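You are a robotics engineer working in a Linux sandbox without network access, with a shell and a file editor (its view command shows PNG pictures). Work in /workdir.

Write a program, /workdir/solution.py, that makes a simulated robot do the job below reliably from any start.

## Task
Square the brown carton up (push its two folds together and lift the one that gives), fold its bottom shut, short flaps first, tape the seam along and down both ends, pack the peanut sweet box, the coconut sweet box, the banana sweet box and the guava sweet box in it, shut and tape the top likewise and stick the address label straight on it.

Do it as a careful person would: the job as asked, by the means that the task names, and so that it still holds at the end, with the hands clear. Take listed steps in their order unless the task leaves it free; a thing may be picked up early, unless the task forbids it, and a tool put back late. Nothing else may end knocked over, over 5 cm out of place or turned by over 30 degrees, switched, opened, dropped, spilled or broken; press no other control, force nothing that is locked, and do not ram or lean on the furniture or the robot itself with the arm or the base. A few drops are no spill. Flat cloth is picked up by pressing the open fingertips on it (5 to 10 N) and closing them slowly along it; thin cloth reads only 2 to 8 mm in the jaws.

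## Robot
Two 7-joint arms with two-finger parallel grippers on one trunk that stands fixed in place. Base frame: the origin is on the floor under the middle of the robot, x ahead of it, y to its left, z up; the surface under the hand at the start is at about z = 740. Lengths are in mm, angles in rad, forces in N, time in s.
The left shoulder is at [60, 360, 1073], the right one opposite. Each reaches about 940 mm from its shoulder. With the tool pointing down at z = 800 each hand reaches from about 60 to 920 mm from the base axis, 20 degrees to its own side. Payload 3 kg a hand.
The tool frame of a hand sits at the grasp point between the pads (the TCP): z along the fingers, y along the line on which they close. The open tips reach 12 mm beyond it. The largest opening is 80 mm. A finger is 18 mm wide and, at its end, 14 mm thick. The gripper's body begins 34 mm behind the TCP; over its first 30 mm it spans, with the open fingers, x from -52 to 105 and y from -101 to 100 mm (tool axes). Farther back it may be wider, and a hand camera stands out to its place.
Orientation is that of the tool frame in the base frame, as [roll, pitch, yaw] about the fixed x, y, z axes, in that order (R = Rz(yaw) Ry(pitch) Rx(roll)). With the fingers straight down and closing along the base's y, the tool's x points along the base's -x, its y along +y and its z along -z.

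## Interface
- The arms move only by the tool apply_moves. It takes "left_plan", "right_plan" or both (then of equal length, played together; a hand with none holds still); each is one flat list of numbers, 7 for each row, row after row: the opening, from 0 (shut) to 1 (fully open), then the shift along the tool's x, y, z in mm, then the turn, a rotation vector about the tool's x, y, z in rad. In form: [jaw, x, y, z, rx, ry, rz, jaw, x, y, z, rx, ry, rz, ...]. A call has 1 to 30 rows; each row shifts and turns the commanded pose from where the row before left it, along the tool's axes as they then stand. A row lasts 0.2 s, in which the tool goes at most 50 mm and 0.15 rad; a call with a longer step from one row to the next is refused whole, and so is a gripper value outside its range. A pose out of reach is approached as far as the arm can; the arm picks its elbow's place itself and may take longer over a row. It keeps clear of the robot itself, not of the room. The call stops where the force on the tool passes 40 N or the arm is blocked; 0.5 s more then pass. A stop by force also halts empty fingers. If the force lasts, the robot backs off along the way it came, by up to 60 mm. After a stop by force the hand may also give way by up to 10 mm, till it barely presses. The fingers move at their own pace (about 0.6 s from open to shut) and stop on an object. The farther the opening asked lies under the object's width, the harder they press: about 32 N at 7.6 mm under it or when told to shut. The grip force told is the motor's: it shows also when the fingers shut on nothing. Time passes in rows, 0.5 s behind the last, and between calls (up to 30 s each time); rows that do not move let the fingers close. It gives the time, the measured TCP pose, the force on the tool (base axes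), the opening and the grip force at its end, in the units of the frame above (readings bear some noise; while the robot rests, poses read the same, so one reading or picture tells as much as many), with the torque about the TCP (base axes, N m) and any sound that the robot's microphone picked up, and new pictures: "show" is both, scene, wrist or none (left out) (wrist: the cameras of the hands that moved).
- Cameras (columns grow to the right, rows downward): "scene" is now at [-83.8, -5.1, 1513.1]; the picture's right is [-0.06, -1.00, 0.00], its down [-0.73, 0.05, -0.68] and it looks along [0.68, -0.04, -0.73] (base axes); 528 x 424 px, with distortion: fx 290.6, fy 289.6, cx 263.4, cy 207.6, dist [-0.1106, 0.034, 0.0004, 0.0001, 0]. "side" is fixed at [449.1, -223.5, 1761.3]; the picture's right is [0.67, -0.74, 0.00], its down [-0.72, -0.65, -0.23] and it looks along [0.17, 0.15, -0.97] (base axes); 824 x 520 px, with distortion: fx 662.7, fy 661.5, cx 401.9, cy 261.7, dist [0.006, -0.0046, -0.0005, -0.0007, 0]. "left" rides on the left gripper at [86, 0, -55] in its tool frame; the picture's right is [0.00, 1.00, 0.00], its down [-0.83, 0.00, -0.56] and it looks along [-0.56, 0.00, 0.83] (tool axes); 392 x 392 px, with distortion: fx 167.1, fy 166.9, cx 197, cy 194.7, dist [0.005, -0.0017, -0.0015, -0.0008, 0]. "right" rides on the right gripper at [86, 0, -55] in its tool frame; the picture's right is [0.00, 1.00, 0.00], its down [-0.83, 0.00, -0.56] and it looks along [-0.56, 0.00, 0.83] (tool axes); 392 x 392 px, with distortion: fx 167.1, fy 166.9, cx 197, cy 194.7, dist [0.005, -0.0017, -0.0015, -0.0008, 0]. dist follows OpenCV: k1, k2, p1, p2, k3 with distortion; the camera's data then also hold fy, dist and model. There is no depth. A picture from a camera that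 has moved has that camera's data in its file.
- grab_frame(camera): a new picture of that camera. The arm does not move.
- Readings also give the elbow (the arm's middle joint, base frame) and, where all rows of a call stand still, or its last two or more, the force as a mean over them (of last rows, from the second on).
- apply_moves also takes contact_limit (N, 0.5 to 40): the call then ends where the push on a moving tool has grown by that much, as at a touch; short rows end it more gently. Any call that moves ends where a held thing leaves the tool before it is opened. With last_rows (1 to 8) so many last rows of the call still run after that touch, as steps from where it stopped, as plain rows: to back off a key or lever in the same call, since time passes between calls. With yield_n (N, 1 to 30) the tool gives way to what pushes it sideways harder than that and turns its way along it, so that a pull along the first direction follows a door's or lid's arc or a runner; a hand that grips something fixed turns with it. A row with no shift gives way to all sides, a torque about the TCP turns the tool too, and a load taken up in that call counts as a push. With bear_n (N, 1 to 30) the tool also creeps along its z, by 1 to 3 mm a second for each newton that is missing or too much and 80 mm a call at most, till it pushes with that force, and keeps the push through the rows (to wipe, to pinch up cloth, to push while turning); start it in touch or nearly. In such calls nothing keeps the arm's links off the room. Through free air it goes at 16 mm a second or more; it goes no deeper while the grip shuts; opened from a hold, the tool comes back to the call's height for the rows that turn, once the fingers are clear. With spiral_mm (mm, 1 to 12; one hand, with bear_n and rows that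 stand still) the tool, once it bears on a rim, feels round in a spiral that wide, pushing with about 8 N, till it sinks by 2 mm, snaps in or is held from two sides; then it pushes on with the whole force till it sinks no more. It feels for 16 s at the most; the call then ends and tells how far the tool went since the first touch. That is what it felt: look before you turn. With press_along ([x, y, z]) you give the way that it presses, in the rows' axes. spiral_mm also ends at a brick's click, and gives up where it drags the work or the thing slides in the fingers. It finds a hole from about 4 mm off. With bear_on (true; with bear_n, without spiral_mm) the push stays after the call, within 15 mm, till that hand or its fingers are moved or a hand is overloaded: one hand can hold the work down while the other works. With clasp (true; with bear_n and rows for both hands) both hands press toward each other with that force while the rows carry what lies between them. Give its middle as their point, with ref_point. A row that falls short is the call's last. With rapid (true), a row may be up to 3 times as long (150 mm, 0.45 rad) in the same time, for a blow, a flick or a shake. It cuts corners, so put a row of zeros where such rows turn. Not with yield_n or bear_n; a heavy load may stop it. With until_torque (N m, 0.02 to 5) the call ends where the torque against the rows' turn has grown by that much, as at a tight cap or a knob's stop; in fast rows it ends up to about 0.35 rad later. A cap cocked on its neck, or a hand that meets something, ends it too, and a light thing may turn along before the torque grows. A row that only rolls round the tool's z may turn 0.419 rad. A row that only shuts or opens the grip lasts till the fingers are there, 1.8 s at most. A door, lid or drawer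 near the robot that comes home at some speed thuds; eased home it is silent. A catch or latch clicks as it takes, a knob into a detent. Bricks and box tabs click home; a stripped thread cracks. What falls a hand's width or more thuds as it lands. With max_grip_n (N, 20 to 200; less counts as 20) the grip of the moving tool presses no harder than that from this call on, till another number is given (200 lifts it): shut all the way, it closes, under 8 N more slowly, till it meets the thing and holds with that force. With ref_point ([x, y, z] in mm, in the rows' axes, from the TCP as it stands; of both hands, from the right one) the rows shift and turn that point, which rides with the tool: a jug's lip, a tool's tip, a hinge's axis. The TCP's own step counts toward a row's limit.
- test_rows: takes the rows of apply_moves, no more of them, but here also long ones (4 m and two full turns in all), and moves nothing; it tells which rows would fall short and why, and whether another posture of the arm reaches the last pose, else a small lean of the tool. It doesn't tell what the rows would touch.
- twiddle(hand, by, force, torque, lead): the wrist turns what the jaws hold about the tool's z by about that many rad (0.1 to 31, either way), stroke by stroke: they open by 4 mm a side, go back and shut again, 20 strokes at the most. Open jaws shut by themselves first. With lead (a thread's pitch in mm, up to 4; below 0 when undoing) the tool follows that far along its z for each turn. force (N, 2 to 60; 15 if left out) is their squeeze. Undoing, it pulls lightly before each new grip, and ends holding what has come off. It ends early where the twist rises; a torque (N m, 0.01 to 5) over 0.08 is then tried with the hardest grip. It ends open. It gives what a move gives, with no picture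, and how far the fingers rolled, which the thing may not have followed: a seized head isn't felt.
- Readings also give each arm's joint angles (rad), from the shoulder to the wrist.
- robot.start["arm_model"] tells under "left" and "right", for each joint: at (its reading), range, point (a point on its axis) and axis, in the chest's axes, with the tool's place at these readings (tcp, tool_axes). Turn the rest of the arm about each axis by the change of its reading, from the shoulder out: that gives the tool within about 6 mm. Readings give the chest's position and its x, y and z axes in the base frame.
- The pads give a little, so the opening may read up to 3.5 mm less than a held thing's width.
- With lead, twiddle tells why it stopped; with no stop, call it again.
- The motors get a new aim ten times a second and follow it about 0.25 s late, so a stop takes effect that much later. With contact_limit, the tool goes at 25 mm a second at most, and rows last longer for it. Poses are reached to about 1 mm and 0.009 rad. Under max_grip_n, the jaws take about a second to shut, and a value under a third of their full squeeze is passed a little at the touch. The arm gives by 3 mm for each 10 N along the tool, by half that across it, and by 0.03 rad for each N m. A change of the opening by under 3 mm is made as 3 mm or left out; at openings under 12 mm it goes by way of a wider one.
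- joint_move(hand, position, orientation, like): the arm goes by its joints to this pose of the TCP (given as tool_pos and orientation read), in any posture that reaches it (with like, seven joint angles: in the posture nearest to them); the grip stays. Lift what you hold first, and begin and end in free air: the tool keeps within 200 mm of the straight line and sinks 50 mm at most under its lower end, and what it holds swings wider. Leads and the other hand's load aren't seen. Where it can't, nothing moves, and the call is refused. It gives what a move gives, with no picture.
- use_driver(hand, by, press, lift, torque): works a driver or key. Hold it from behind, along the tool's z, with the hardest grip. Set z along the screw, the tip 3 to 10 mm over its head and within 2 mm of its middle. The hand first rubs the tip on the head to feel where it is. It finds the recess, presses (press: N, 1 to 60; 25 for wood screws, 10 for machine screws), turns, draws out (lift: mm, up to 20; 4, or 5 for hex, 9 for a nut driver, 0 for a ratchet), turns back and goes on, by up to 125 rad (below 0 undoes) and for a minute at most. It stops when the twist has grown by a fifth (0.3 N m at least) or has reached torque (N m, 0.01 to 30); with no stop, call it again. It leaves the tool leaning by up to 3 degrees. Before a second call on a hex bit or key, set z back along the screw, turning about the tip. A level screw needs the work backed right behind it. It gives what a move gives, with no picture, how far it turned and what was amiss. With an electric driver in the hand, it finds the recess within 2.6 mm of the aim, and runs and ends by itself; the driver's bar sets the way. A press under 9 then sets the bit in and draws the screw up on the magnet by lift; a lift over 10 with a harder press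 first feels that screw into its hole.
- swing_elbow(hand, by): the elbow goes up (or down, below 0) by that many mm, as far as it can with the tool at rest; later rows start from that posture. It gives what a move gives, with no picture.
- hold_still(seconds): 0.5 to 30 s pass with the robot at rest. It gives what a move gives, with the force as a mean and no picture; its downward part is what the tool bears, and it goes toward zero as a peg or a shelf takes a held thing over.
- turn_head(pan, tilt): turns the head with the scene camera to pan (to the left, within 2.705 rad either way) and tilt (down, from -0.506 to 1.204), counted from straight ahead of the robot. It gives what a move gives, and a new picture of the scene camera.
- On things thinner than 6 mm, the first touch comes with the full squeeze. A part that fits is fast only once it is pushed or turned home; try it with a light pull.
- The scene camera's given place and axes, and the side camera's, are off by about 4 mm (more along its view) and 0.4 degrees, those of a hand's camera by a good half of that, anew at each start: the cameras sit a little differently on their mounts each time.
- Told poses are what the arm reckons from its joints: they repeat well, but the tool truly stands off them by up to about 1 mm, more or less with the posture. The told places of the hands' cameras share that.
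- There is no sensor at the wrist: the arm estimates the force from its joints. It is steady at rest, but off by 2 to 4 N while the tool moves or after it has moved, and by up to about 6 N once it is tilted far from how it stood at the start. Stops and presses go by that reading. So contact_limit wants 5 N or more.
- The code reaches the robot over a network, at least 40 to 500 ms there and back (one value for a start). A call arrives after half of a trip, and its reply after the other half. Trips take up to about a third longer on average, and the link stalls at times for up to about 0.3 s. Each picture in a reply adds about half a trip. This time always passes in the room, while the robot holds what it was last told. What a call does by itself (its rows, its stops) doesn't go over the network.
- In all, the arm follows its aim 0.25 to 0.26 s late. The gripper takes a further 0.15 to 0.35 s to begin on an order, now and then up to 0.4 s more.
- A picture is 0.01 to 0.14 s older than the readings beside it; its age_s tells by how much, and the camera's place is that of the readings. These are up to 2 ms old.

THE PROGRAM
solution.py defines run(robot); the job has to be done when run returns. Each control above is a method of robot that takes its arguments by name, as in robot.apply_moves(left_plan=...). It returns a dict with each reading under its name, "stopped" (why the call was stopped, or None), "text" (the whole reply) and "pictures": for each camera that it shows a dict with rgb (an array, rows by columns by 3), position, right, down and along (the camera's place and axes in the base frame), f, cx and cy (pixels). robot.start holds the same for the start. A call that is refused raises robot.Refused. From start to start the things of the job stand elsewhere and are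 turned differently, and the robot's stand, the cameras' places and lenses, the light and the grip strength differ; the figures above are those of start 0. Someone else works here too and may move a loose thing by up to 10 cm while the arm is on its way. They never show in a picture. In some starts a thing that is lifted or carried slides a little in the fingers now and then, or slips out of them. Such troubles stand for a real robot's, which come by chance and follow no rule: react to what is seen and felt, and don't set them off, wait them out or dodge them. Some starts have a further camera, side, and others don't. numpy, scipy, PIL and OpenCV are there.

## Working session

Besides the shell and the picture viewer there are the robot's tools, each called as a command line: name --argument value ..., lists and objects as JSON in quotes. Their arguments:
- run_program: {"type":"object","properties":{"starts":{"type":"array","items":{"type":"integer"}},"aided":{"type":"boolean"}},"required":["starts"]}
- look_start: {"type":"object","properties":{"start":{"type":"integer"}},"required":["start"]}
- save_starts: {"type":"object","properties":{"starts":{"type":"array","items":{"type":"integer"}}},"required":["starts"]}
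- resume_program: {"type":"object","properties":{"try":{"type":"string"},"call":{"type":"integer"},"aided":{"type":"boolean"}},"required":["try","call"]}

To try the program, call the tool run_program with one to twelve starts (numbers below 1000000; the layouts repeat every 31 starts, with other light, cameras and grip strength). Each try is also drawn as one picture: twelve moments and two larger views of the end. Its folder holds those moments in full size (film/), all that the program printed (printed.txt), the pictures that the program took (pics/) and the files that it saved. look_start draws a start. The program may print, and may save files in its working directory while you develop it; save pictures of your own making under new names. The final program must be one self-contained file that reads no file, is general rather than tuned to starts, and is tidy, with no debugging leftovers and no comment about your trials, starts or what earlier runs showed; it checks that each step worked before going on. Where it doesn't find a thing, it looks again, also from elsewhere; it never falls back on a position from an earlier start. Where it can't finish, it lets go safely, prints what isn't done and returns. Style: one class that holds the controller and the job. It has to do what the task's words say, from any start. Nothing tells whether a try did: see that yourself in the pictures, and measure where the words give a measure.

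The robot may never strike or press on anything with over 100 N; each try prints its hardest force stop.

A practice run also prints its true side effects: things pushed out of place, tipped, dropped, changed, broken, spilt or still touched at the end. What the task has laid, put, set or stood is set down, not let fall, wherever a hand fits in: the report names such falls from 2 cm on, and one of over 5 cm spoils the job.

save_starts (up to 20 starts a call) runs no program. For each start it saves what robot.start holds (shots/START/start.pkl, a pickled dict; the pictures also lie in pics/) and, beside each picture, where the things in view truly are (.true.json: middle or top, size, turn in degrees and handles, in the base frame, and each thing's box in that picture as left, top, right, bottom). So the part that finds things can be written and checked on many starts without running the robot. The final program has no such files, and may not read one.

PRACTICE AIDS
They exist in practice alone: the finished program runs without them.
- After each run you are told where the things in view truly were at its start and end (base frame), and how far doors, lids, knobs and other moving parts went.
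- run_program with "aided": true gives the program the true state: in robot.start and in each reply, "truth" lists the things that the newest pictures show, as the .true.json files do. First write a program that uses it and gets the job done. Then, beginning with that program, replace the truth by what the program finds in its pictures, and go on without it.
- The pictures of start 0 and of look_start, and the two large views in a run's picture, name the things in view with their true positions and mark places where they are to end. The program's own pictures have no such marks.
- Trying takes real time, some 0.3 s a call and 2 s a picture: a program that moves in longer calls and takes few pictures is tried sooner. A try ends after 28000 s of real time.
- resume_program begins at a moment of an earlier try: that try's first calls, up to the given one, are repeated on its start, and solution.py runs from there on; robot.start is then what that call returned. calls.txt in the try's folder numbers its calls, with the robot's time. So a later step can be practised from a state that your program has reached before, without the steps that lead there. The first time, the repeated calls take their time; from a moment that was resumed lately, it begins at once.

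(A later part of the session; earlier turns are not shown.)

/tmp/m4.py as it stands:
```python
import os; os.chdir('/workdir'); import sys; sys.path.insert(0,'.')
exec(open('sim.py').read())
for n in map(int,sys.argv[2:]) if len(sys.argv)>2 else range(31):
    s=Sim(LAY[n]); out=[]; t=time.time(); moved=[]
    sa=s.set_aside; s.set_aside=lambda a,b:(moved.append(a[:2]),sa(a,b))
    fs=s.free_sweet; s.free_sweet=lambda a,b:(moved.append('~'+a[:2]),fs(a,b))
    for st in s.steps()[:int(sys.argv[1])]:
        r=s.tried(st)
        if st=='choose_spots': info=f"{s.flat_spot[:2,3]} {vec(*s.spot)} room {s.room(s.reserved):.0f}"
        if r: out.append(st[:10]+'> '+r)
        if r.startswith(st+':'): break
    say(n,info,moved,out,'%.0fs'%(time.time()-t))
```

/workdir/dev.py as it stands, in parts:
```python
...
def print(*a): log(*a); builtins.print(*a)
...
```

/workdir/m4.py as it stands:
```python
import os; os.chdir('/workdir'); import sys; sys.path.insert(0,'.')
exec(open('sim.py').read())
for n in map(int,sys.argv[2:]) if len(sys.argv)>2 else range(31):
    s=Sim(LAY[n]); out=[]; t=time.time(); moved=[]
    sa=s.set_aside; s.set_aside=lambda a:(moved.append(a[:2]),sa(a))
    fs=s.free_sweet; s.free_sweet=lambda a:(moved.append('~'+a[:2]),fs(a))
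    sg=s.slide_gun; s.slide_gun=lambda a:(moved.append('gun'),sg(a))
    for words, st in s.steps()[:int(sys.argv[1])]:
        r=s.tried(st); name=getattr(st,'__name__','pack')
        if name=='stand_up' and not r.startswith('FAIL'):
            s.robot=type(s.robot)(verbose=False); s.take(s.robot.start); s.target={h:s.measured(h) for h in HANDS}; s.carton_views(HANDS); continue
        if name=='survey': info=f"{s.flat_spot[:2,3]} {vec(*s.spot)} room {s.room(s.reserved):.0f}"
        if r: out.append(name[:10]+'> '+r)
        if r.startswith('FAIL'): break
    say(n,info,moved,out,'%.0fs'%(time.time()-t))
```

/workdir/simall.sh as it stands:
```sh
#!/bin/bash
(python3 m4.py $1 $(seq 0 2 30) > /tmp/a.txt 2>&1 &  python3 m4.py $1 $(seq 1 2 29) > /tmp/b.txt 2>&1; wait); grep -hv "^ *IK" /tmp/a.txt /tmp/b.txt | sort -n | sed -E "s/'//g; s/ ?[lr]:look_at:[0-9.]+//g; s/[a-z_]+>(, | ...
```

resume_program --try "127_start359" --call 590 --aided true

```text
start 359: the program ran to its end; ended at 1321 s after 157 calls; force stops 0; side effects: none; picture: runs/134_start359/film.png
truly, at the start (base frame, mm): brown carton middle [668.0, -228.0, 742.0], turned -99.0 degrees; peanut sweet box middle [759.0, 198.0, 759.0], turned -154.0 degrees; brown carton inside top [624.0, -221.0, 818.0], turned -99.0 degrees; coconut sweet box middle [548.0, 120.0, 757.0], turned -39.0 degrees; banana sweet box middle [626.0, 13.0, 755.0], turned 144.0 degrees; guava sweet box middle [549.0, 215.0, 758.0], turned -170.0 degrees; address label middle [813.0, 60.0, 815.0], turned -90.0 degrees; brown carton back bottom flap middle [556.0, -362.0, 751.0], turned to 0.0 degrees (shut 90.0, open 0.0); brown carton back wall middle [644.0, -376.0, 751.0], turned to 178.0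 degrees (shut 90.0, open 0.0); brown carton front bottom flap middle [580.0, -214.0, 742.0], turned to 0.0 degrees (shut 90.0, open 0.0); brown carton left bottom flap middle [589.0, -185.0, 748.0], turned to 0.0 degrees (shut 90.0, open 0.0); brown carton left wall middle [673.0, -198.0, 748.0], turned to 2.0 degrees (shut 90.0, open 0.0); brown carton back top flap middle [732.0, -390.0, 751.0], turned to 0.0 degrees (shut 90.0, open 0.0); brown carton front top flap middle [755.0, -242.0, 742.0], turned to 0.0 degrees (shut 90.0, open 0.0); brown carton left top flap middle [756.0, -212.0, 748.0], turned to 0.0 degrees (shut 90.0, open 0.0); red tape gun middle [714.0, -616.0, 769.0], turned 10.0 degrees
truly, at the end (base frame, mm): brown carton middle [567.0, -86.0, 866.0], turned -173.0 degrees; peanut sweet box middle [747.0, 223.0, 759.0], turned 91.0 degrees; brown carton inside top [576.0, -162.0, 911.0], turned -173.0 degrees; coconut sweet box middle [548.0, 120.0, 757.0], turned -39.0 degrees; banana sweet box middle [673.0, 75.0, 755.0], turned 135.0 degrees; guava sweet box middle [549.0, 215.0, 758.0], turned -170.0 degrees; address label middle [813.0, 60.0, 815.0], turned -90.0 degrees; brown carton front bottom flap middle [572.0, -124.0, 917.0], turned to 90.3 degrees (shut 90.0, open 0.0); brown carton right bottom flap middle [508.0, -170.0, 913.0], turned to 90.0 degrees (shut 90.0, open 0.0); brown carton left bottom flap middle [644.0, -154.0, 913.0], turned to 90.0 degrees (shut 90.0, open 0.0); brown carton back bottom flap middle [580.0, -200.0, 917.0], turned to 90.3 degrees (shut 90.0, open 0.0); brown carton right wall middle [470.0, -174.0, 866.0], turned to 89.8 degrees (shut 90.0, open 0.0); brown carton left wall middle [682.0, -150.0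, 866.0], turned to 89.8 degrees (shut 90.0, open 0.0); brown carton back wall middle [585.0, -238.0, 866.0], turned to 90.2 degrees (shut 90.0, open 0.0); brown carton front top flap middle [567.0, -86.0, 778.0], turned to 0.9 degrees (shut 90.0, open 0.0); brown carton right top flap middle [470.0, -174.0, 782.0], turned to 0.0 degrees (shut 90.0, open 0.0)
truly, parts that move: brown carton back bottom flap turns from 90 (shut) to 0 (open) degrees: 0 at the start, 0 to 90.3 on the way, 90.3 at the end; brown carton back wall turns from 90 (shut) to 0 (open) degrees: 178 at the start, 90.2 to 178 on the way, 90.2 at the end; brown carton front bottom flap turns from 90 (shut) to 0 (open) degrees: 0 at the start, 0 to 90.3 on the way, 90.3 at the end; brown carton left bottom flap turns from 90 (shut) to 0 (open) degrees: 0 at the start, 0 to 90 on the way, 90 at the end; brown carton left wall turns from 90 (shut) to 0 (open) degrees: 2 at the start, 2 to 89.8 on the way, 89.8 at the end; brown carton back top flap turns from 90 (shut) to 0 (open) degrees: 0 at the start, 0 to 0.9 on the way, 0.9 at the end; brown carton front top flap turns from 90 (shut) to 0 (open) degrees: 0 at the start, 0 to 0.9 on the way, 0.9 at the end; brown carton left top flap turns from 90 (shut) to 0 (open) degrees: 0 at the start, 0 to 0 on the way, -0 at the end
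```

```bash
cd /workdir; cut -c1-220 runs/134_start359/printed.txt | tail -50; ls runs/134_start359/pics | tail -40 | tr '\n' ' '
```

```text
663_scene.json 663_scene.png 664_scene.json 664_scene.png 667_left.json 667_left.png 673_right.json 673_right.png 678_right.json 678_right.png 681_right.json 681_right.png 699_right.json 699_right.png 702_left.json 702_left.png 703_right.json 703_right.png 710_right.json 710_right.png 744_right.json 744_right.png 747_scene.json 747_scene.png 748_scene.json 748_scene.png 751_right.json 751_right.png 772_right.json 772_right.png 778_right.json 778_right.png 798_right.json 798_right.png 804_left.json 804_left.png 805_right.json 805_right.png 809_scene.json 809_scene.png 
```

View /workdir/runs/134_start359/film.png

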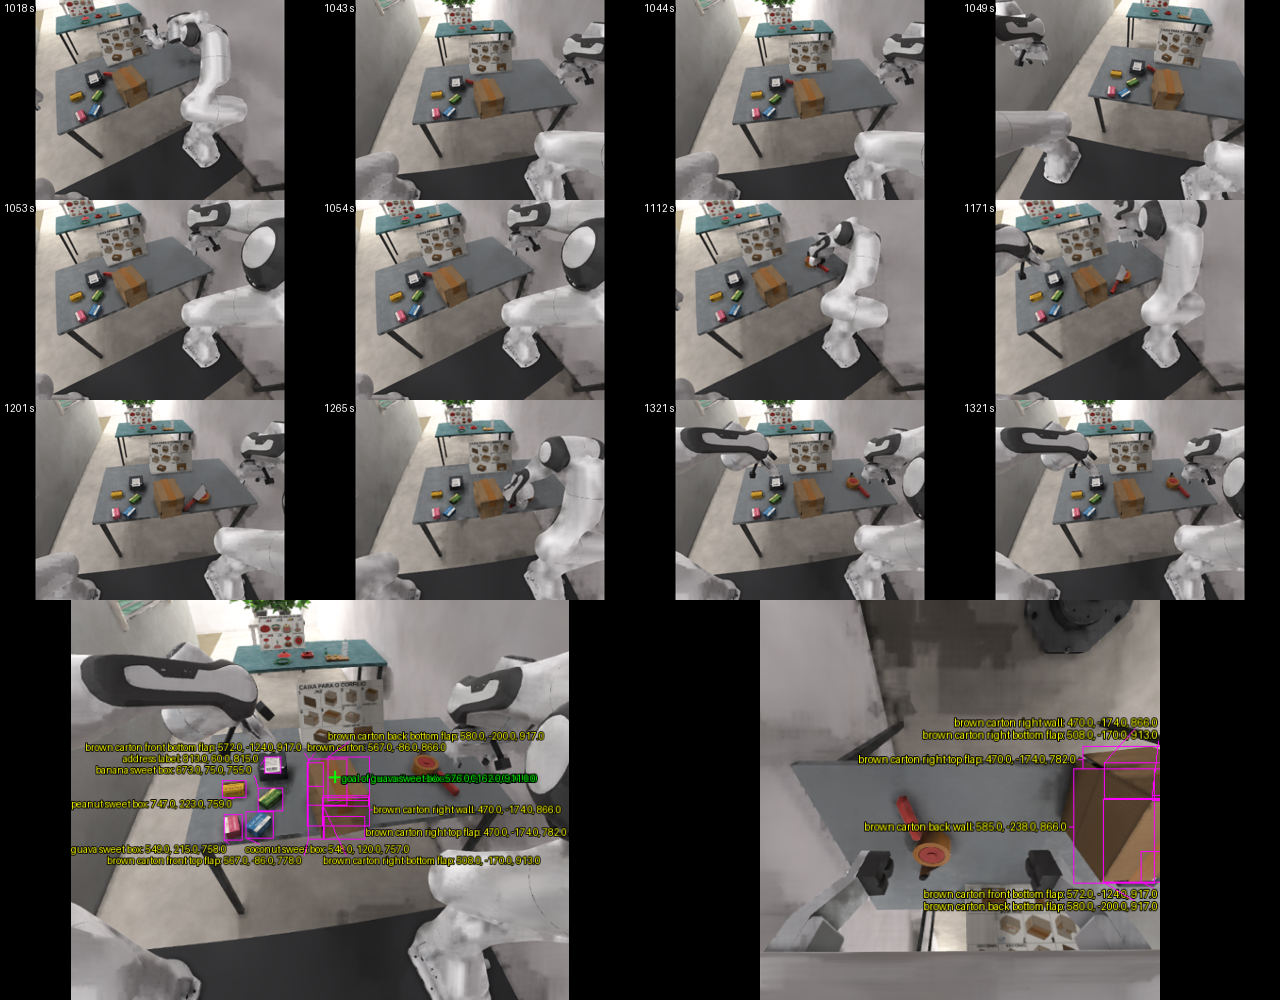

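```bash
cd /workdir; ls runs/134_start359; cat runs/134_start359/log.txt 2>/dev/null | cut -c1-200 | tail -60
```

```text
calls.txt
ck.pkl
film
film.png
log.txt
moves.txt
out.txt
pics
printed.txt
solution.py
636 t=1121.9 l [430.4, 339.2, 1060.4] F[-0.7, 0.5, -0.8] g79.9 q[-0.007, -0.541, 0.063, 2.63, 0.028, 1.052, 0.031] | r [723.4, -626.3, 1041.4] F[0.3, -1.0, -0.7] g79.9 q[-0.41, 0.559, 0.037, 1.347, -0
638 t=1124.5 l [430.3, 339.3, 1060.5] F[-0.9, 0.3, -0.9] g79.9 q[-0.007, -0.541, 0.061, 2.63, 0.028, 1.052, 0.031] | r [728.8, -624.0, 1045.8] F[-0.7, -0.9, -1.9] g79.9 q[-0.36, 0.571, -0.024, 1.319, 
639 t=None l None FNone gNone qNone | r None FNone gNone qNone  
641 t=1130.2 l [508.9, 29.1, 1140.6] F[-2.0, 2.4, 0.2] g79.9 q[0.604, -0.218, -0.023, 2.292, 0.567, 0.653, -1.025] | r [508.5, -358.4, 1139.9] F[-1.1, -1.2, -1.5] g79.9 q[-0.307, -0.401, 0.087, 2.381,
642 t=None l None FNone gNone qNone | r None FNone gNone qNone  
643 t=None l None FNone gNone qNone | r None FNone gNone qNone  
646 t=1137.1 l [508.9, 29.9, 1141.4] F[-1.7, 1.7, -1.7] g79.9 q[0.602, -0.218, -0.023, 2.29, 0.567, 0.654, -1.025] | r [430.0, -519.1, 1058.7] F[1.4, -0.5, -1.7] g79.9 q[-0.77, -0.454, 0.344, 2.541, 0
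647 t=1139.0 l [509.0, 29.8, 1141.3] F[-2.6, 2.8, -2.0] g79.9 q[0.602, -0.218, -0.023, 2.29, 0.567, 0.654, -1.025] | r [429.6, -520.1, 1060.3] F[0.8, -0.9, -1.7] g79.9 q[-0.419, -0.429, 0.009, 2.543, 
649 t=1142.7 l [509.4, 30.0, 1141.0] F[-1.3, 2.2, -1.6] g79.9 q[0.602, -0.216, -0.023, 2.29, 0.567, 0.654, -1.025] | r [728.6, -627.7, 1046.2] F[0.3, -1.1, -1.5] g79.9 q[-0.384, 0.574, 0.005, 1.311, -
650 t=None l None FNone gNone qNone | r None FNone gNone qNone  
654 t=1150.5 l [509.2, 29.9, 1141.0] F[-1.1, 3.3, -0.6] g79.9 q[0.602, -0.216, -0.023, 2.29, 0.567, 0.654, -1.025] | r [598.4, -660.1, 826.6] F[0.6, -0.9, -0.8] g48.1 q[-0.529, 0.559, 0.021, 1.962, -0
656 t=1153.3 l [509.1, 29.9, 1141.0] F[-1.0, 3.1, -0.4] g79.9 q[0.602, -0.216, -0.023, 2.29, 0.567, 0.654, -1.025] | r [599.1, -660.6, 767.2] F[0.4, -1.6, -1.1] g48.1 q[-0.525, 0.689, 0.017, 1.927, -0
658 t=1156.4 l [509.2, 29.8, 1140.9] F[-0.8, 3.0, -0.5] g79.9 q[0.602, -0.216, -0.023, 2.29, 0.567, 0.654, -1.025] | r [598.7, -660.0, 766.5] F[0.0, -1.1, -1.8] g22.2 q[-0.529, 0.688, 0.019, 1.929, -0
660 t=1164.1 l [509.7, 29.6, 1140.7] F[-0.3, 2.4, -1.6] g79.9 q[0.602, -0.216, -0.023, 2.29, 0.567, 0.654, -1.025] | r [745.7, -634.5, 1042.3] F[0.3, -0.4, -7.0] g21.8 q[-0.414, 0.66, 0.049, 1.182, -0
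662 t=1168.7 l [509.6, 29.7, 1140.8] F[0.0, 2.0, -0.6] g79.9 q[0.602, -0.216, -0.023, 2.29, 0.567, 0.654, -1.025] | r [572.4, -511.1, 1042.7] F[1.3, 1.1, -2.3] g14.1 q[-0.291, 0.307, 0.023, 1.689, -0.
664 t=1170.8 l [509.6, 29.7, 1140.8] F[0.2, 2.1, -0.6] g79.9 q[0.602, -0.216, -0.023, 2.29, 0.567, 0.654, -1.025] | r [572.5, -511.2, 1042.5] F[1.2, 0.6, -2.7] g0.0 q[-0.291, 0.309, 0.023, 1.688, -0.0
666 t=1172.9 l [501.1, 50.3, 1174.2] F[0.6, 1.7, -2.6] g79.9 q[0.578, -0.3, -0.035, 2.288, 0.525, 0.742, -0.997] | r [572.6, -511.2, 1042.4] F[1.9, 0.2, -2.4] g0.0 q[-0.291, 0.309, 0.023, 1.688, -0.04
668 t=1174.7 l [501.2, 50.3, 1174.0] F[0.4, 1.9, -2.7] g79.9 q[0.578, -0.298, -0.035, 2.286, 0.525, 0.742, -0.997] | r [572.5, -511.1, 1042.5] F[1.9, 0.3, -2.3] g0.0 q[-0.291, 0.309, 0.023, 1.688, -0.
670 t=1177.0 l [501.2, 50.3, 1174.0] F[0.4, 1.7, -2.6] g79.9 q[0.578, -0.298, -0.035, 2.286, 0.525, 0.742, -0.997] | r [572.5, -511.1, 1042.5] F[1.8, 0.4, -2.3] g15.9 q[-0.291, 0.309, 0.023, 1.688, -0
672 t=1179.1 l [501.2, 50.3, 1174.0] F[0.6, 1.9, -2.7] g79.9 q[0.578, -0.298, -0.035, 2.286, 0.525, 0.742, -0.997] | r [591.5, -514.2, 1076.9] F[-0.4, -0.2, -3.1] g15.9 q[-0.286, 0.353, 0.023, 1.532, 
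674 t=1180.8 l [501.2, 50.3, 1174.0] F[0.5, 1.9, -2.7] g79.9 q[0.578, -0.298, -0.035, 2.286, 0.525, 0.742, -0.997] | r [591.4, -514.7, 1076.9] F[-0.3, -0.2, -3.1] g15.9 q[-0.286, 0.353, 0.023, 1.532, 
677 t=1185.3 l [430.7, 339.7, 1059.4] F[-0.3, -0.3, -2.6] g79.9 q[-0.01, -0.538, 0.063, 2.63, 0.035, 1.049, 0.028] | r [591.5, -514.5, 1076.9] F[0.1, 0.0, -1.9] g15.9 q[-0.286, 0.353, 0.023, 1.532, -0
680 t=1188.8 l [430.5, 339.2, 1059.9] F[0.0, 1.5, -3.1] g79.9 q[-0.01, -0.538, 0.063, 2.628, 0.035, 1.051, 0.028] | r [430.3, -519.9, 1059.5] F[-0.4, -1.0, -1.7] g15.9 q[-0.342, -0.428, -0.061, 2.541,
682 t=1192.4 l [430.6, 339.2, 1059.9] F[-0.4, 0.8, -1.5] g79.9 q[-0.01, -0.538, 0.063, 2.63, 0.035, 1.049, 0.028] | r [728.4, -627.2, 1045.2] F[0.5, -1.7, -2.0] g79.5 q[-0.332, 0.579, -0.068, 1.304, 0
683 t=None l None FNone gNone qNone | r None FNone gNone qNone  
685 t=1199.4 l [380.9, 559.4, 1100.5] F[-1.3, 1.8, -2.1] g79.9 q[-0.23, -0.576, -0.286, 2.531, -0.171, 1.173, -0.407] | r [380.0, -560.0, 1099.3] F[0.2, -1.1, -2.5] g79.5 q[-0.424, -0.555, -0.12, 2.53
686 t=1201.1 l [380.8, 559.3, 1100.5] F[-1.4, 1.9, -2.0] g79.9 q[-0.23, -0.576, -0.286, 2.531, -0.171, 1.173, -0.407] | r [380.2, -560.1, 1099.5] F[0.1, -1.1, -2.5] g79.5 q[-0.424, -0.555, -0.12, 2.53
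687 t=None l None FNone gNone qNone | r None FNone gNone qNone  
689 t=1208.2 l [380.7, 559.6, 1100.6] F[-1.2, 1.4, -0.4] g79.9 q[-0.232, -0.576, -0.286, 2.531, -0.171, 1.173, -0.407] | r [603.8, -412.4, 1045.0] F[0.6, -0.5, -1.9] g79.5 q[-0.239, 0.024, 0.143, 2.10
690 t=None l None FNone gNone qNone | r None FNone gNone qNone  
692 t=1219.1 l [380.8, 559.5, 1100.6] F[-1.0, 1.1, -1.3] g79.9 q[-0.232, -0.576, -0.286, 2.531, -0.171, 1.173, -0.407] | r [610.7, -418.4, 870.4] F[0.5, -1.3, -1.2] g16.3 q[-0.22, 0.328, 0.112, 2.206,
694 t=1222.8 l [380.8, 559.4, 1100.6] F[-0.8, 1.0, -1.2] g79.9 q[-0.232, -0.576, -0.286, 2.531, -0.171, 1.173, -0.407] | r [610.4, -418.4, 816.6] F[-0.6, -1.9, -0.8] g16.3 q[-0.206, 0.449, 0.094, 2.19
696 t=1224.8 l [380.8, 559.4, 1100.6] F[-0.9, 0.9, -1.3] g79.9 q[-0.232, -0.576, -0.286, 2.531, -0.171, 1.173, -0.407] | r [610.4, -418.7, 813.3] F[-0.5, -1.0, -1.7] g16.3 q[-0.206, 0.457, 0.093, 2.19
698 t=1226.9 l [380.7, 559.4, 1100.7] F[-1.0, 0.9, -1.3] g79.9 q[-0.23, -0.576, -0.286, 2.531, -0.171, 1.173, -0.407] | r [610.4, -419.1, 812.2] F[-0.9, -1.6, 1.5] g16.3 q[-0.204, 0.461, 0.091, 2.196,
700 t=1228.9 l [380.6, 559.5, 1100.7] F[-0.9, 0.9, -1.4] g79.9 q[-0.23, -0.576, -0.286, 2.531, -0.171, 1.173, -0.407] | r [610.5, -419.6, 810.9] F[-2.1, -3.0, 5.8] g16.6 q[-0.199, 0.464, 0.086, 2.192,
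702 t=1230.6 l [380.6, 559.5, 1100.7] F[-0.7, 0.8, -1.3] g79.9 q[-0.232, -0.576, -0.286, 2.531, -0.171, 1.173, -0.407] | r [610.8, -419.8, 810.2] F[-1.7, -4.2, 7.7] g16.6 q[-0.199, 0.466, 0.084, 2.192
704 t=1232.4 l [380.5, 559.5, 1100.7] F[-1.0, 0.9, -1.2] g79.9 q[-0.23, -0.576, -0.286, 2.531, -0.171, 1.173, -0.407] | r [611.0, -420.1, 810.1] F[-2.2, -4.7, 9.6] g16.6 q[-0.197, 0.466, 0.084, 2.192,
706 t=1236.0 l [380.6, 559.7, 1100.6] F[-1.2, 1.4, -1.1] g79.9 q[-0.23, -0.576, -0.286, 2.531, -0.171, 1.173, -0.407] | r [619.0, -482.5, 810.1] F[0.4, 2.5, 9.7] g16.3 q[-0.298, 0.501, 0.079, 2.128, -
708 t=1238.8 l [380.9, 559.3, 1100.6] F[-1.7, 0.8, -1.1] g79.9 q[-0.232, -0.576, -0.286, 2.531, -0.171, 1.173, -0.407] | r [617.2, -483.2, 884.7] F[-0.1, -0.8, -2.6] g16.3 q[-0.309, 0.337, 0.093, 2.14
710 t=1242.3 l [380.7, 559.5, 1100.6] F[-0.3, 1.5, -0.3] g79.9 q[-0.232, -0.576, -0.286, 2.531, -0.171, 1.173, -0.407] | r [614.6, -406.8, 1045.0] F[-0.1, -1.5, -1.6] g79.9 q[-0.236, 0.054, 0.154, 2.0
711 t=None l None FNone gNone qNone | r None FNone gNone qNone  
714 t=1253.9 l [380.7, 559.3, 1100.7] F[-0.2, 1.9, -1.1] g79.9 q[-0.23, -0.576, -0.286, 2.531, -0.171, 1.173, -0.407] | r [555.4, -356.6, 869.0] F[-0.5, -0.9, -2.5] g47.7 q[-0.211, 0.202, 0.211, 2.419
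716 t=1256.5 l [380.8, 559.4, 1100.6] F[0.2, 1.6, -0.8] g79.9 q[-0.232, -0.576, -0.286, 2.531, -0.171, 1.173, -0.407] | r [555.4, -356.6, 820.8] F[-0.7, 0.1, -1.3] g47.7 q[-0.192, 0.328, 0.18, 2.409, 
717 t=None l None FNone gNone qNone | r None FNone gNone qNone  
719 t=1261.6 l [380.7, 559.4, 1100.6] F[0.1, 0.8, -2.0] g79.9 q[-0.232, -0.576, -0.286, 2.531, -0.171, 1.173, -0.407] | r [552.8, -354.3, 760.1] F[0.3, -1.7, -1.3] g47.7 q[-0.148, 0.492, 0.124, 2.375,
721 t=1264.8 l [380.8, 559.4, 1100.7] F[0.2, 0.8, -2.1] g79.9 q[-0.232, -0.576, -0.286, 2.531, -0.171, 1.173, -0.407] | r [552.7, -354.5, 760.1] F[0.4, -1.8, -1.2] g21.8 q[-0.147, 0.49, 0.124, 2.375, 
723 t=1272.5 l [380.8, 559.4, 1100.6] F[-0.3, -0.2, -1.5] g79.9 q[-0.232, -0.578, -0.286, 2.531, -0.171, 1.173, -0.407] | r [638.2, -469.0, 1041.8] F[-0.5, -1.0, -5.6] g21.8 q[-0.333, 0.148, 0.152, 1.
725 t=1280.4 l [381.0, 559.3, 1100.6] F[-1.3, 0.7, -0.8] g79.9 q[-0.23, -0.576, -0.286, 2.531, -0.171, 1.173, -0.407] | r [888.5, -581.0, 1042.3] F[-1.1, -1.2, -4.8] g21.8 q[-0.353, 0.866, 0.077, 1.00
727 t=1288.0 l [380.7, 559.3, 1100.7] F[0.2, 2.0, -2.5] g79.9 q[-0.232, -0.576, -0.286, 2.531, -0.171, 1.173, -0.407] | r [661.4, -648.1, 898.8] F[-2.0, -2.3, -0.6] g21.8 q[-0.609, 0.473, 0.175, 2.005
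729 t=1292.5 l [380.8, 559.6, 1100.6] F[-0.5, 2.4, -2.8] g79.9 q[-0.232, -0.576, -0.286, 2.531, -0.171, 1.173, -0.407] | r [600.3, -658.5, 773.1] F[1.3, 0.1, 0.6] g21.8 q[-0.438, 0.658, -0.056, 2.011,
731 t=1296.0 l [380.8, 559.4, 1100.7] F[-0.5, 2.1, -3.4] g79.9 q[-0.232, -0.576, -0.286, 2.531, -0.171, 1.173, -0.407] | r [599.4, -658.2, 773.5] F[0.2, -0.8, -1.9] g48.1 q[-0.433, 0.656, -0.061, 2.01
733 t=1298.8 l [380.9, 559.3, 1100.6] F[-0.5, 2.0, -3.6] g79.9 q[-0.232, -0.576, -0.286, 2.531, -0.171, 1.173, -0.407] | r [599.6, -658.5, 829.8] F[0.5, -1.3, -2.9] g48.1 q[-0.403, 0.527, -0.103, 2.05
735 t=1303.7 l [380.8, 559.4, 1100.6] F[-0.7, 1.2, -1.7] g79.9 q[-0.232, -0.576, -0.286, 2.531, -0.171, 1.173, -0.407] | r [728.9, -627.2, 1045.5] F[0.3, -1.2, -2.1] g79.9 q[-0.22, 0.588, -0.222, 1.30
736 t=None l None FNone gNone qNone | r None FNone gNone qNone  
739 t=1308.5 l [430.7, 339.3, 1059.7] F[-1.3, 0.9, 0.0] g79.9 q[-0.01, -0.538, 0.063, 2.628, 0.033, 1.051, 0.028] | r [728.7, -627.3, 1045.4] F[-0.4, -0.7, -1.6] g79.9 q[-0.22, 0.588, -0.222, 1.306, 0
741 t=1313.8 l [508.4, 30.8, 1140.2] F[-0.4, 3.5, -2.9] g79.9 q[0.602, -0.222, -0.023, 2.295, 0.571, 0.654, -1.031] | r [507.8, -358.5, 1140.7] F[-0.8, -1.4, -1.8] g79.9 q[-0.08, -0.407, -0.112, 2.389
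742 t=None l None FNone gNone qNone | r None FNone gNone qNone  
743 t=None l None FNone gNone qNone | r None FNone gNone qNone  
746 t=1320.4 l [508.3, 30.9, 1140.3] F[-0.2, 3.0, -1.5] g79.9 q[0.602, -0.222, -0.023, 2.295, 0.571, 0.654, -1.031] | r [429.8, -520.8, 1059.4] F[-0.6, 0.0, -2.7] g79.9 q[-0.546, -0.428, 0.127, 2.539,
747 t=None l None FNone gNone qNone | r None FNone gNone qNone  
```

```bash
cd /workdir; cut -c1-220 runs/134_start359/out.txt | tail -40
```

```text
  #605 see gun False 0.98 [ 712.8 -622.5] 10.3 
  #611 see gun True 0.80 [ 812.3 -156.4] -128.1 
  #614 see gun True 0.86 [ 811.6 -158.8] -126.2 err [-1.4 -0.8] -0.2
  #619 confirm:808<grip_gun:1215 gun [-0.7  0.3  0.4] 0.96
  #622 confirm:808<grip_gun:1217 gun [-2.  -0.7 -1.8] 0.83
  MOVED red tape gun [ 811. -156.  769.]@1090.0 -> [ 795. -395.  769.]@1097.7 yaw -77.0 tilt 0
  MOVED red tape gun [ 795. -395.  769.]@1097.7 -> [ 739. -547.  769.]@1105.2 yaw -18.0 tilt 0
  MOVED red tape gun [ 739. -547.  769.]@1105.2 -> [ 713. -618.  769.]@1108.9 yaw 10.0 tilt 0
  #639 see gun True 0.90 [ 714.4 -622.4] 10.0 err [ 0.4 -2.4] -0.0
  #643 fit_carton:839<fit_carton:1908 card [ 578.3 -162.7    5.8  144.4  139.8  115.1  112.2] 0.91
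      err [ 2.3 -0.8  0.7] -0.9 th=90 kB=90 kt=1 fB=90 ft=1 lB=90 rB=90 rt=0
GOAL (720, -500, 166) 647
  #650 see gun True 0.91 [ 713.8 -622.4] 9.8 err [-0.2 -2.4] -0.2
  MOVED red tape gun [ 794. -609.  925.]@1164.1 -> [ 583. -423.  768.]@1168.7 yaw -53.0 tilt 177
TROUBLE 662 flip_to:1979<run:1986 stopped in row 16 (right hand): the held thing left the tool
    left [ 509.6   29.7 1140.8] [0.602, -0.216, -0.023, 2.29, 0.567, 0.654, -1.025]
    right [ 572.4 -511.1 1042.7] [-0.291, 0.307, 0.023, 1.689, -0.047, 1.655, -0.134]
  #683 fit_fallen:733<recognise:721 handle [ 513.7 -463.5  168.4] 0.68
  #683 fit_fallen:733<recognise:721 handle [ 501.5 -485.6  179.9] 0.76
  #683 fit_fallen:733<recognise:721 handle [ 517.9 -456.6  173.3] 0.71
  #683 see gun False 0.71 [ 713.8 -622.4] 9.8 err [ 122.8 -209.4] -28.2
  #687 fit_fallen:733<recognise:721 handle [ 503.8 -268.2  123.9] 0.67
  #687 fit_fallen:733<recognise:721 handle [ 536.4 -317.4  102. ] 0.40
  #687 fit_fallen:733<recognise:721 handle [ 588.2 -411.1  309.7] 0.99
  #687 see gun True 0.99 [ 588.2 -411.1] -50.3 err [-4.8 -0.1] 1.7
  #690 fit_fallen:733<recognise:721 handle [ 503.8 -241.6  121.4] 0.67
  #690 fit_fallen:733<recognise:721 handle [ 503.3 -238.8  119.4] 0.55
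  #690 fit_fallen:733<recognise:721 handle [ 599.3 -405.1  309.6] 0.99
  #690 see gun True 0.99 [ 599.3 -405.1] -50.4 err [4.3 2.9] 1.6
  MOVED red tape gun [ 601. -401.  769.]@1232.4 -> [ 610. -463.  769.]@1236.0 yaw -53.0 tilt 180
  #711 fit_fallen:733<recognise:721 handle [ 516.  -261.3  113.8] -0.12
  #711 fit_fallen:733<recognise:721 handle [ 514.1 -260.6  114.2] -0.20
  #711 fit_fallen:733<recognise:721 handle [ 613.  -463.   306.6] 0.97
  #711 see gun True 0.97 [ 613. -463.] -53.4 err [ 4. -2.] -0.4
  #717 fit_fallen:733<upend_gun:1351 handle [ 609.  -461.8  -54.2] 0.41
  MOVED red tape gun [ 767. -612.  837.]@1288.0 -> [ 724. -619.  769.]@1292.5 yaw 10.0 tilt 0
  #736 see gun True 0.92 [ 723.9 -620.7] 10.5 err [ 0.9 -2.7] 0.5
  #743 fit_carton:839<fit_carton:1908 card [ 577.9 -163.4    6.    93.4   85.8   93.3   90.5] 0.91
      err [ 1.9 -1.5  0.7] -0.7 th=90 kB=90 kt=1 fB=90 ft=1 lB=90 rB=90 rt=0
  ## back 747 [ 429.8 -520.8 1059.4] F [-0.6  0.  -2.7] 0.0 79.9 None
```

```bash
cd /workdir; (timeout 250 python3 /tmp/u5.py a > /tmp/u5a.txt 2>&1 &  timeout 250 python3 /tmp/u5.py b > /tmp/u5b.txt 2>&1; wait); cat /tmp/u5a.txt /tmp/u5b.txt | cut -c1-170; nproc
```

```text
133_start359 [771, 774] truth 0 0.30[ 592 -368   -8] 0.66[ 588 -370   -9] -0.81[ 606 -367    1]
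   764_scene truth 0 -0.10 0.88 -0.13 (array([ 571, -368,  -11], dtype=int32), [-0.9, 0.0])
   768_right truth 0 0.91 0.85 0.14 (array([ 597, -369,   -9], dtype=int32), [1.0, 0.0])
   792_right truth up 0.23 0.20 0.96 (array([ 703, -350,    3], dtype=int32), [0.0, -1.0])
   796_scene truth up 0.18 0.20 0.52 (array([ 700, -358,    2], dtype=int32), [0.0, -1.0])
   798_scene truth up 0.20 0.22 0.50 (array([ 699, -357,    3], dtype=int32), [0.0, -1.0])
   800_scene truth up 0.18 0.20 0.60 (array([ 695, -352,    3], dtype=int32), [0.0, -1.0])
   391_right truth ? -0.48 0.79 -1.01 (array([ 933, -245, -167], dtype=int32), [-0.9, 0.0])
   395_right truth ? -0.86 0.67 0.09 (array([ 893, -245,  174], dtype=int32), [-0.9, 0.0])
129_start409 [398, 401] truth ? -0.23[ 919 -263  158] 0.64[ 904 -247  168] 0.15[ 921 -277 -172]
   421_right truth up -0.18 -0.48 0.93 (array([ 741, -468,  166], dtype=int32), [0.0, -1.0])
   424_scene truth up 0.10 0.31 0.94 (array([ 750, -475,  168], dtype=int32), [0.0, -1.0])
   426_scene truth up 0.12 0.33 0.96 (array([ 752, -475,  167], dtype=int32), [0.0, -1.0])
   428_scene truth up 0.07 0.30 0.94 (array([ 751, -474,  167], dtype=int32), [0.0, -1.0])
   884_right truth up -0.01 0.02 0.97 (array([ 744, -472,  167], dtype=int32), [0.0, -1.0])
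   919_right truth up -0.24 -0.25 0.78 (array([ 742, -467,  166], dtype=int32), [0.0, -1.0])
   925_right truth up -0.01 -0.02 0.81 (array([ 742, -468,  166], dtype=int32), [0.0, -1.0])
   931_right truth up 0.03 0.31 0.96 (array([ 743, -471,  168], dtype=int32), [0.0, -1.0])
   938_right truth up 0.15 -0.70 0.96 (array([ 746, -473,  167], dtype=int32), [0.0, -1.0])
   880_right truth up -0.08 -0.11 0.99 (array([ 403, -396,  100], dtype=int32), [0.0, -1.0])
   883_scene truth up -0.47 -0.27 0.74 (array([ 405, -403,  100], dtype=int32), [0.0, -1.0])
   885_scene truth up -0.45 -0.28 0.75 (array([ 405, -404,  100], dtype=int32), [0.0, -1.0])
   887_scene truth up -0.15 -0.27 0.72 (array([ 408, -402,   99], dtype=int32), [0.0, -1.0])
   1210_right truth up -0.09 -0.10 1.00 (array([ 404, -396,  100], dtype=int32), [0.0, -1.0])
   1259_right truth up -0.05 -0.07 0.78 (array([ 407, -400,   98], dtype=int32), [0.0, -1.0])
   1265_right truth up 0.12 0.12 0.49 (array([ 430, -455,  -76], dtype=int32), [0.0, -1.0])
   486_right truth 1 0.30 0.62 -0.70 (array([ 642, -371,  177], dtype=int32), [-0.9, 0.0])
   489_right truth 1 -0.02 0.34 0.40 None
   492_scene truth 1 0.15 0.65 0.48 (array([ 628, -378,  176], dtype=int32), [-0.9, 0.0])
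   494_scene truth 1 0.15 0.64 0.44 (array([ 632, -381,  176], dtype=int32), [-0.9, 0.0])
   496_scene truth 1 0.15 0.67 0.44 (array([ 625, -373,  176], dtype=int32), [-0.9, 0.0])
   525_right truth 1 0.50 0.75 0.68 (array([ 639, -374,  179], dtype=int32), [-0.9, 0.0])
   528_right truth 1 0.96 0.96 0.51 (array([ 638, -373,  178], dtype=int32), [-0.9, 0.0])
127_start359 [531, 534] truth 1 0.07[ 628 -375  178] 0.70[ 640 -374  177] -1.04[ 597 -372 -174]
   656_scene truth up -0.16 0.20 0.92 (array([ 843, -505,  154], dtype=int32), [0.0, -1.0])
   658_scene truth up -0.61 0.21 0.94 (array([ 848, -509,  154], dtype=int32), [0.0, -1.0])
   660_scene truth up -0.17 0.19 0.90 (array([ 836, -504,  153], dtype=int32), [0.0, -1.0])
   688_right truth up -0.12 -0.13 0.66 (array([ 856, -519,  150], dtype=int32), [0.0, -1.0])
   694_right truth up -0.51 -0.46 0.80 (array([ 856, -522,  149], dtype=int32), [0.0, -1.0])
   701_right truth up -0.11 0.15 0.95 (array([ 857, -529,  150], dtype=int32), [0.0, -1.0])
   707_right truth up 0.07 0.29 0.97 (array([ 855, -536,  150], dtype=int32), [0.0, -1.0])
   561_right truth 1 0.95 0.97 0.54 (array([ 642, -362, -176], dtype=int32), [-0.9, 0.0])
128_start359 [565, 568] truth 1 0.10[ 634 -365 -177] 0.75[ 644 -363 -177] -1.08[ 629 -367 -166]
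   761_right truth 0 0.00 0.00 0.00 None
   764_right truth 0 0.94 0.81 0.42 (array([ 632, -496,  -28], dtype=int32), [1.0, 0.0])
   767_right truth 0 0.94 0.58 0.03 (array([ 632, -497,  -28], dtype=int32), [1.0, 0.0])
122_start360 [770, 773] truth 0 0.90[ 632 -497  -28] -0.11[ 632 -498  -28] -0.37[ 644 -490  -11]
108_start114 [600, 603] truth 0 0.91[ 615 -463   22] 0.50[ 616 -465   22] 0.16[ 611 -446   42]
   372_right truth flat 0.22 0.34 0.12 None
   375_scene truth flat 0.00 0.00 0.00 None
   377_scene truth flat 0.00 0.00 0.00 None
   379_scene truth flat 0.00 0.00 -0.00 None
2
```

```bash
cd /workdir; ./mk final; awk 'length>150{print FILENAME": "FNR": "length}' solution.py; python3 -m pyflakes solution.py 2>&1 | head; grep -n "#" solution.py | grep -v -- "-----" | cut -c1-190; grep -nE "truth|open\(|pickle|start[0-9]" solution.py; wc solution.py; (timeout 200 ./simall.sh 22 | grep -E "FAIL|Error" | head); ./mk final
```

```text
python3.13: No module named pyflakes
21:# How far an arm gives for each newton, the push that ends a careful approach, and how often a step is tried.
24:# The carton: half its inner length and width, the board, the flaps and their hinges' distance from its middle.
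30:# Squaring up: the fingertips that lift the fold and press on the tube, and how far the carton slides to the right.
33:# The tape gun in its own frame: the roller's middle and radius, and where the handle is taken.
38:# The gun may come to rest on one of its edges or upside down: what then points up in its frame, and that frame's height.
48:# The boxes that the gun, the label on its feeder and the carton fill, in their own frames: middle and size.
54:# Colours relative to the table's: the hues they lie between and their least strength.
60:# How far an arm's housing swings out round its shoulder, and the usual joint angles of the parked arms in rad.
64:# The hand's body, block, camera and wrist as boxes in the tool frame.
409:        self.put_down = {}  # for a hand that holds something, the function that sets it down safely
413:        self.places, self.things = {}, {}  # the frames of what has been found, and the boxes to keep clear of
417:        self.flaps = None  # the angles of the upper flaps while the carton stands: left, right, near, far
 1823 12054 97995 solution.py
```

```bash
cd /workdir; python3 - <<'E'
import ast,re
s=open('solution.py').read(); t=ast.parse(s)
names=set(n.id for n in ast.walk(t) if isinstance(n,ast.Name) and isinstance(n.ctx,ast.Load))|set(n.attr for n in ast.walk(t) if isinstance(n,ast.Attribute))
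defs=[n.name for n in ast.walk(t) if isinstance(n,(ast.FunctionDef,ast.ClassDef))]
top=[n.id for a in t.body if isinstance(a,ast.Assign) for g in a.targets for n in ast.walk(g) if isinstance(n,ast.Name)]
print('unused',[d for d in defs+top if d not in names])
import builtins
stores=set(n.id for n in ast.walk(t) if isinstance(n,ast.Name) and not isinstance(n.ctx,ast.Load))|set(a.arg for n in ast.walk(t) if isinstance(n,ast.arguments) for a in n.args+n.kwonlyargs+[x for x in (n.vararg,n.kwarg) if x])|set(defs)|set((a.asname or a.name).split('.')[0] for n in ast.walk(t) if isinstance(n,(ast.Import,ast.ImportFrom)) for a in n.names)|set(h.name for h in ast.walk(t) if isinstance(h,ast.ExceptHandler))
print('undefined',[n for n in set(n.id for n in ast.walk(t) if isinstance(n,ast.Name) and isinstance(n.ctx,ast.Load)) if n not in stores and not hasattr(builtins,n)])
print('on_edge' in s, [n.name for n in t.body if isinstance(n,ast.ClassDef)])
E
cp solution.py v/final_135.py; rm -rf v/src135; cp -r src v/src135; tail -50 solution.py
```

```text
unused ['__init__']
undefined []
False ['Trouble', 'CartonPacker']
        for dab in dabs:
            self.move(left=[shift(dab, 8 * UP), shift(dab, -5 * UP), None, None, shift(dab, 8 * UP)], step=4)
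        skew = wrap(heading(self.find_stuck_label()[:3, 0]) - heading(self.along), 180)
        self.park('left')
        if abs(skew) > 8:
            print(f'The label sits askew by {abs(skew):.0f} degrees.')

    # ---------------------------------------------------------------- the job

    def steps(self):
        def shut(side, play):
            return [(f'fold the short {side} flaps', self.fold_short_flaps), (f'fold the long {side} flaps', self.fold_long_flaps),
                    (f'tape the {side}', self.tape), (PUT_BACK, partial(self.return_gun, play))]

        return [('find the things', self.survey), ('square the carton up', self.square_up), ('stand it up', self.stand_up),
                ('spread the bottom flaps', self.spread_flaps), *shut('bottom', (120, 40)),
                ('turn the carton over', self.turn_over), ('spread the top flaps', self.spread_flaps),
                *[(f'pack the {name} sweet box', partial(self.pack, name)) for name in SWEETS], *shut('top', (20, 10)),
                ('lay the label on', self.lay_label), ('press the label on', self.press_label)]

    def persist(self, step):
        """Tries a step until it works, backing off and looking again after each trouble; gives the last trouble if it never does."""
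        trouble = None
        for _ in range(TRIES):
            try:
                if trouble and self.flaps:
                    self.find_carton()
                step()
                return None
            except (Trouble, self.robot.Refused) as error:
                trouble = error
                self.retreat()
        return trouble

    def run(self):
        """Works through the steps. Only a gun that cannot be put back does not hold up the rest."""
        steps, undone = self.steps(), []
        for index, (words, step) in enumerate(steps):
            undone = [entry for entry in undone if not entry.startswith(words)]
            trouble = self.persist(step)
            if trouble:
                undone.append(f'{words} ({trouble})')
            if trouble and words != PUT_BACK:
                undone += [later for later, _ in steps[index + 1:]]
                break
        print('Not done: ' + ', '.join(undone) if undone else 'The carton is packed, taped and labelled.')


def run(robot):
    CartonPacker(robot).run()
```

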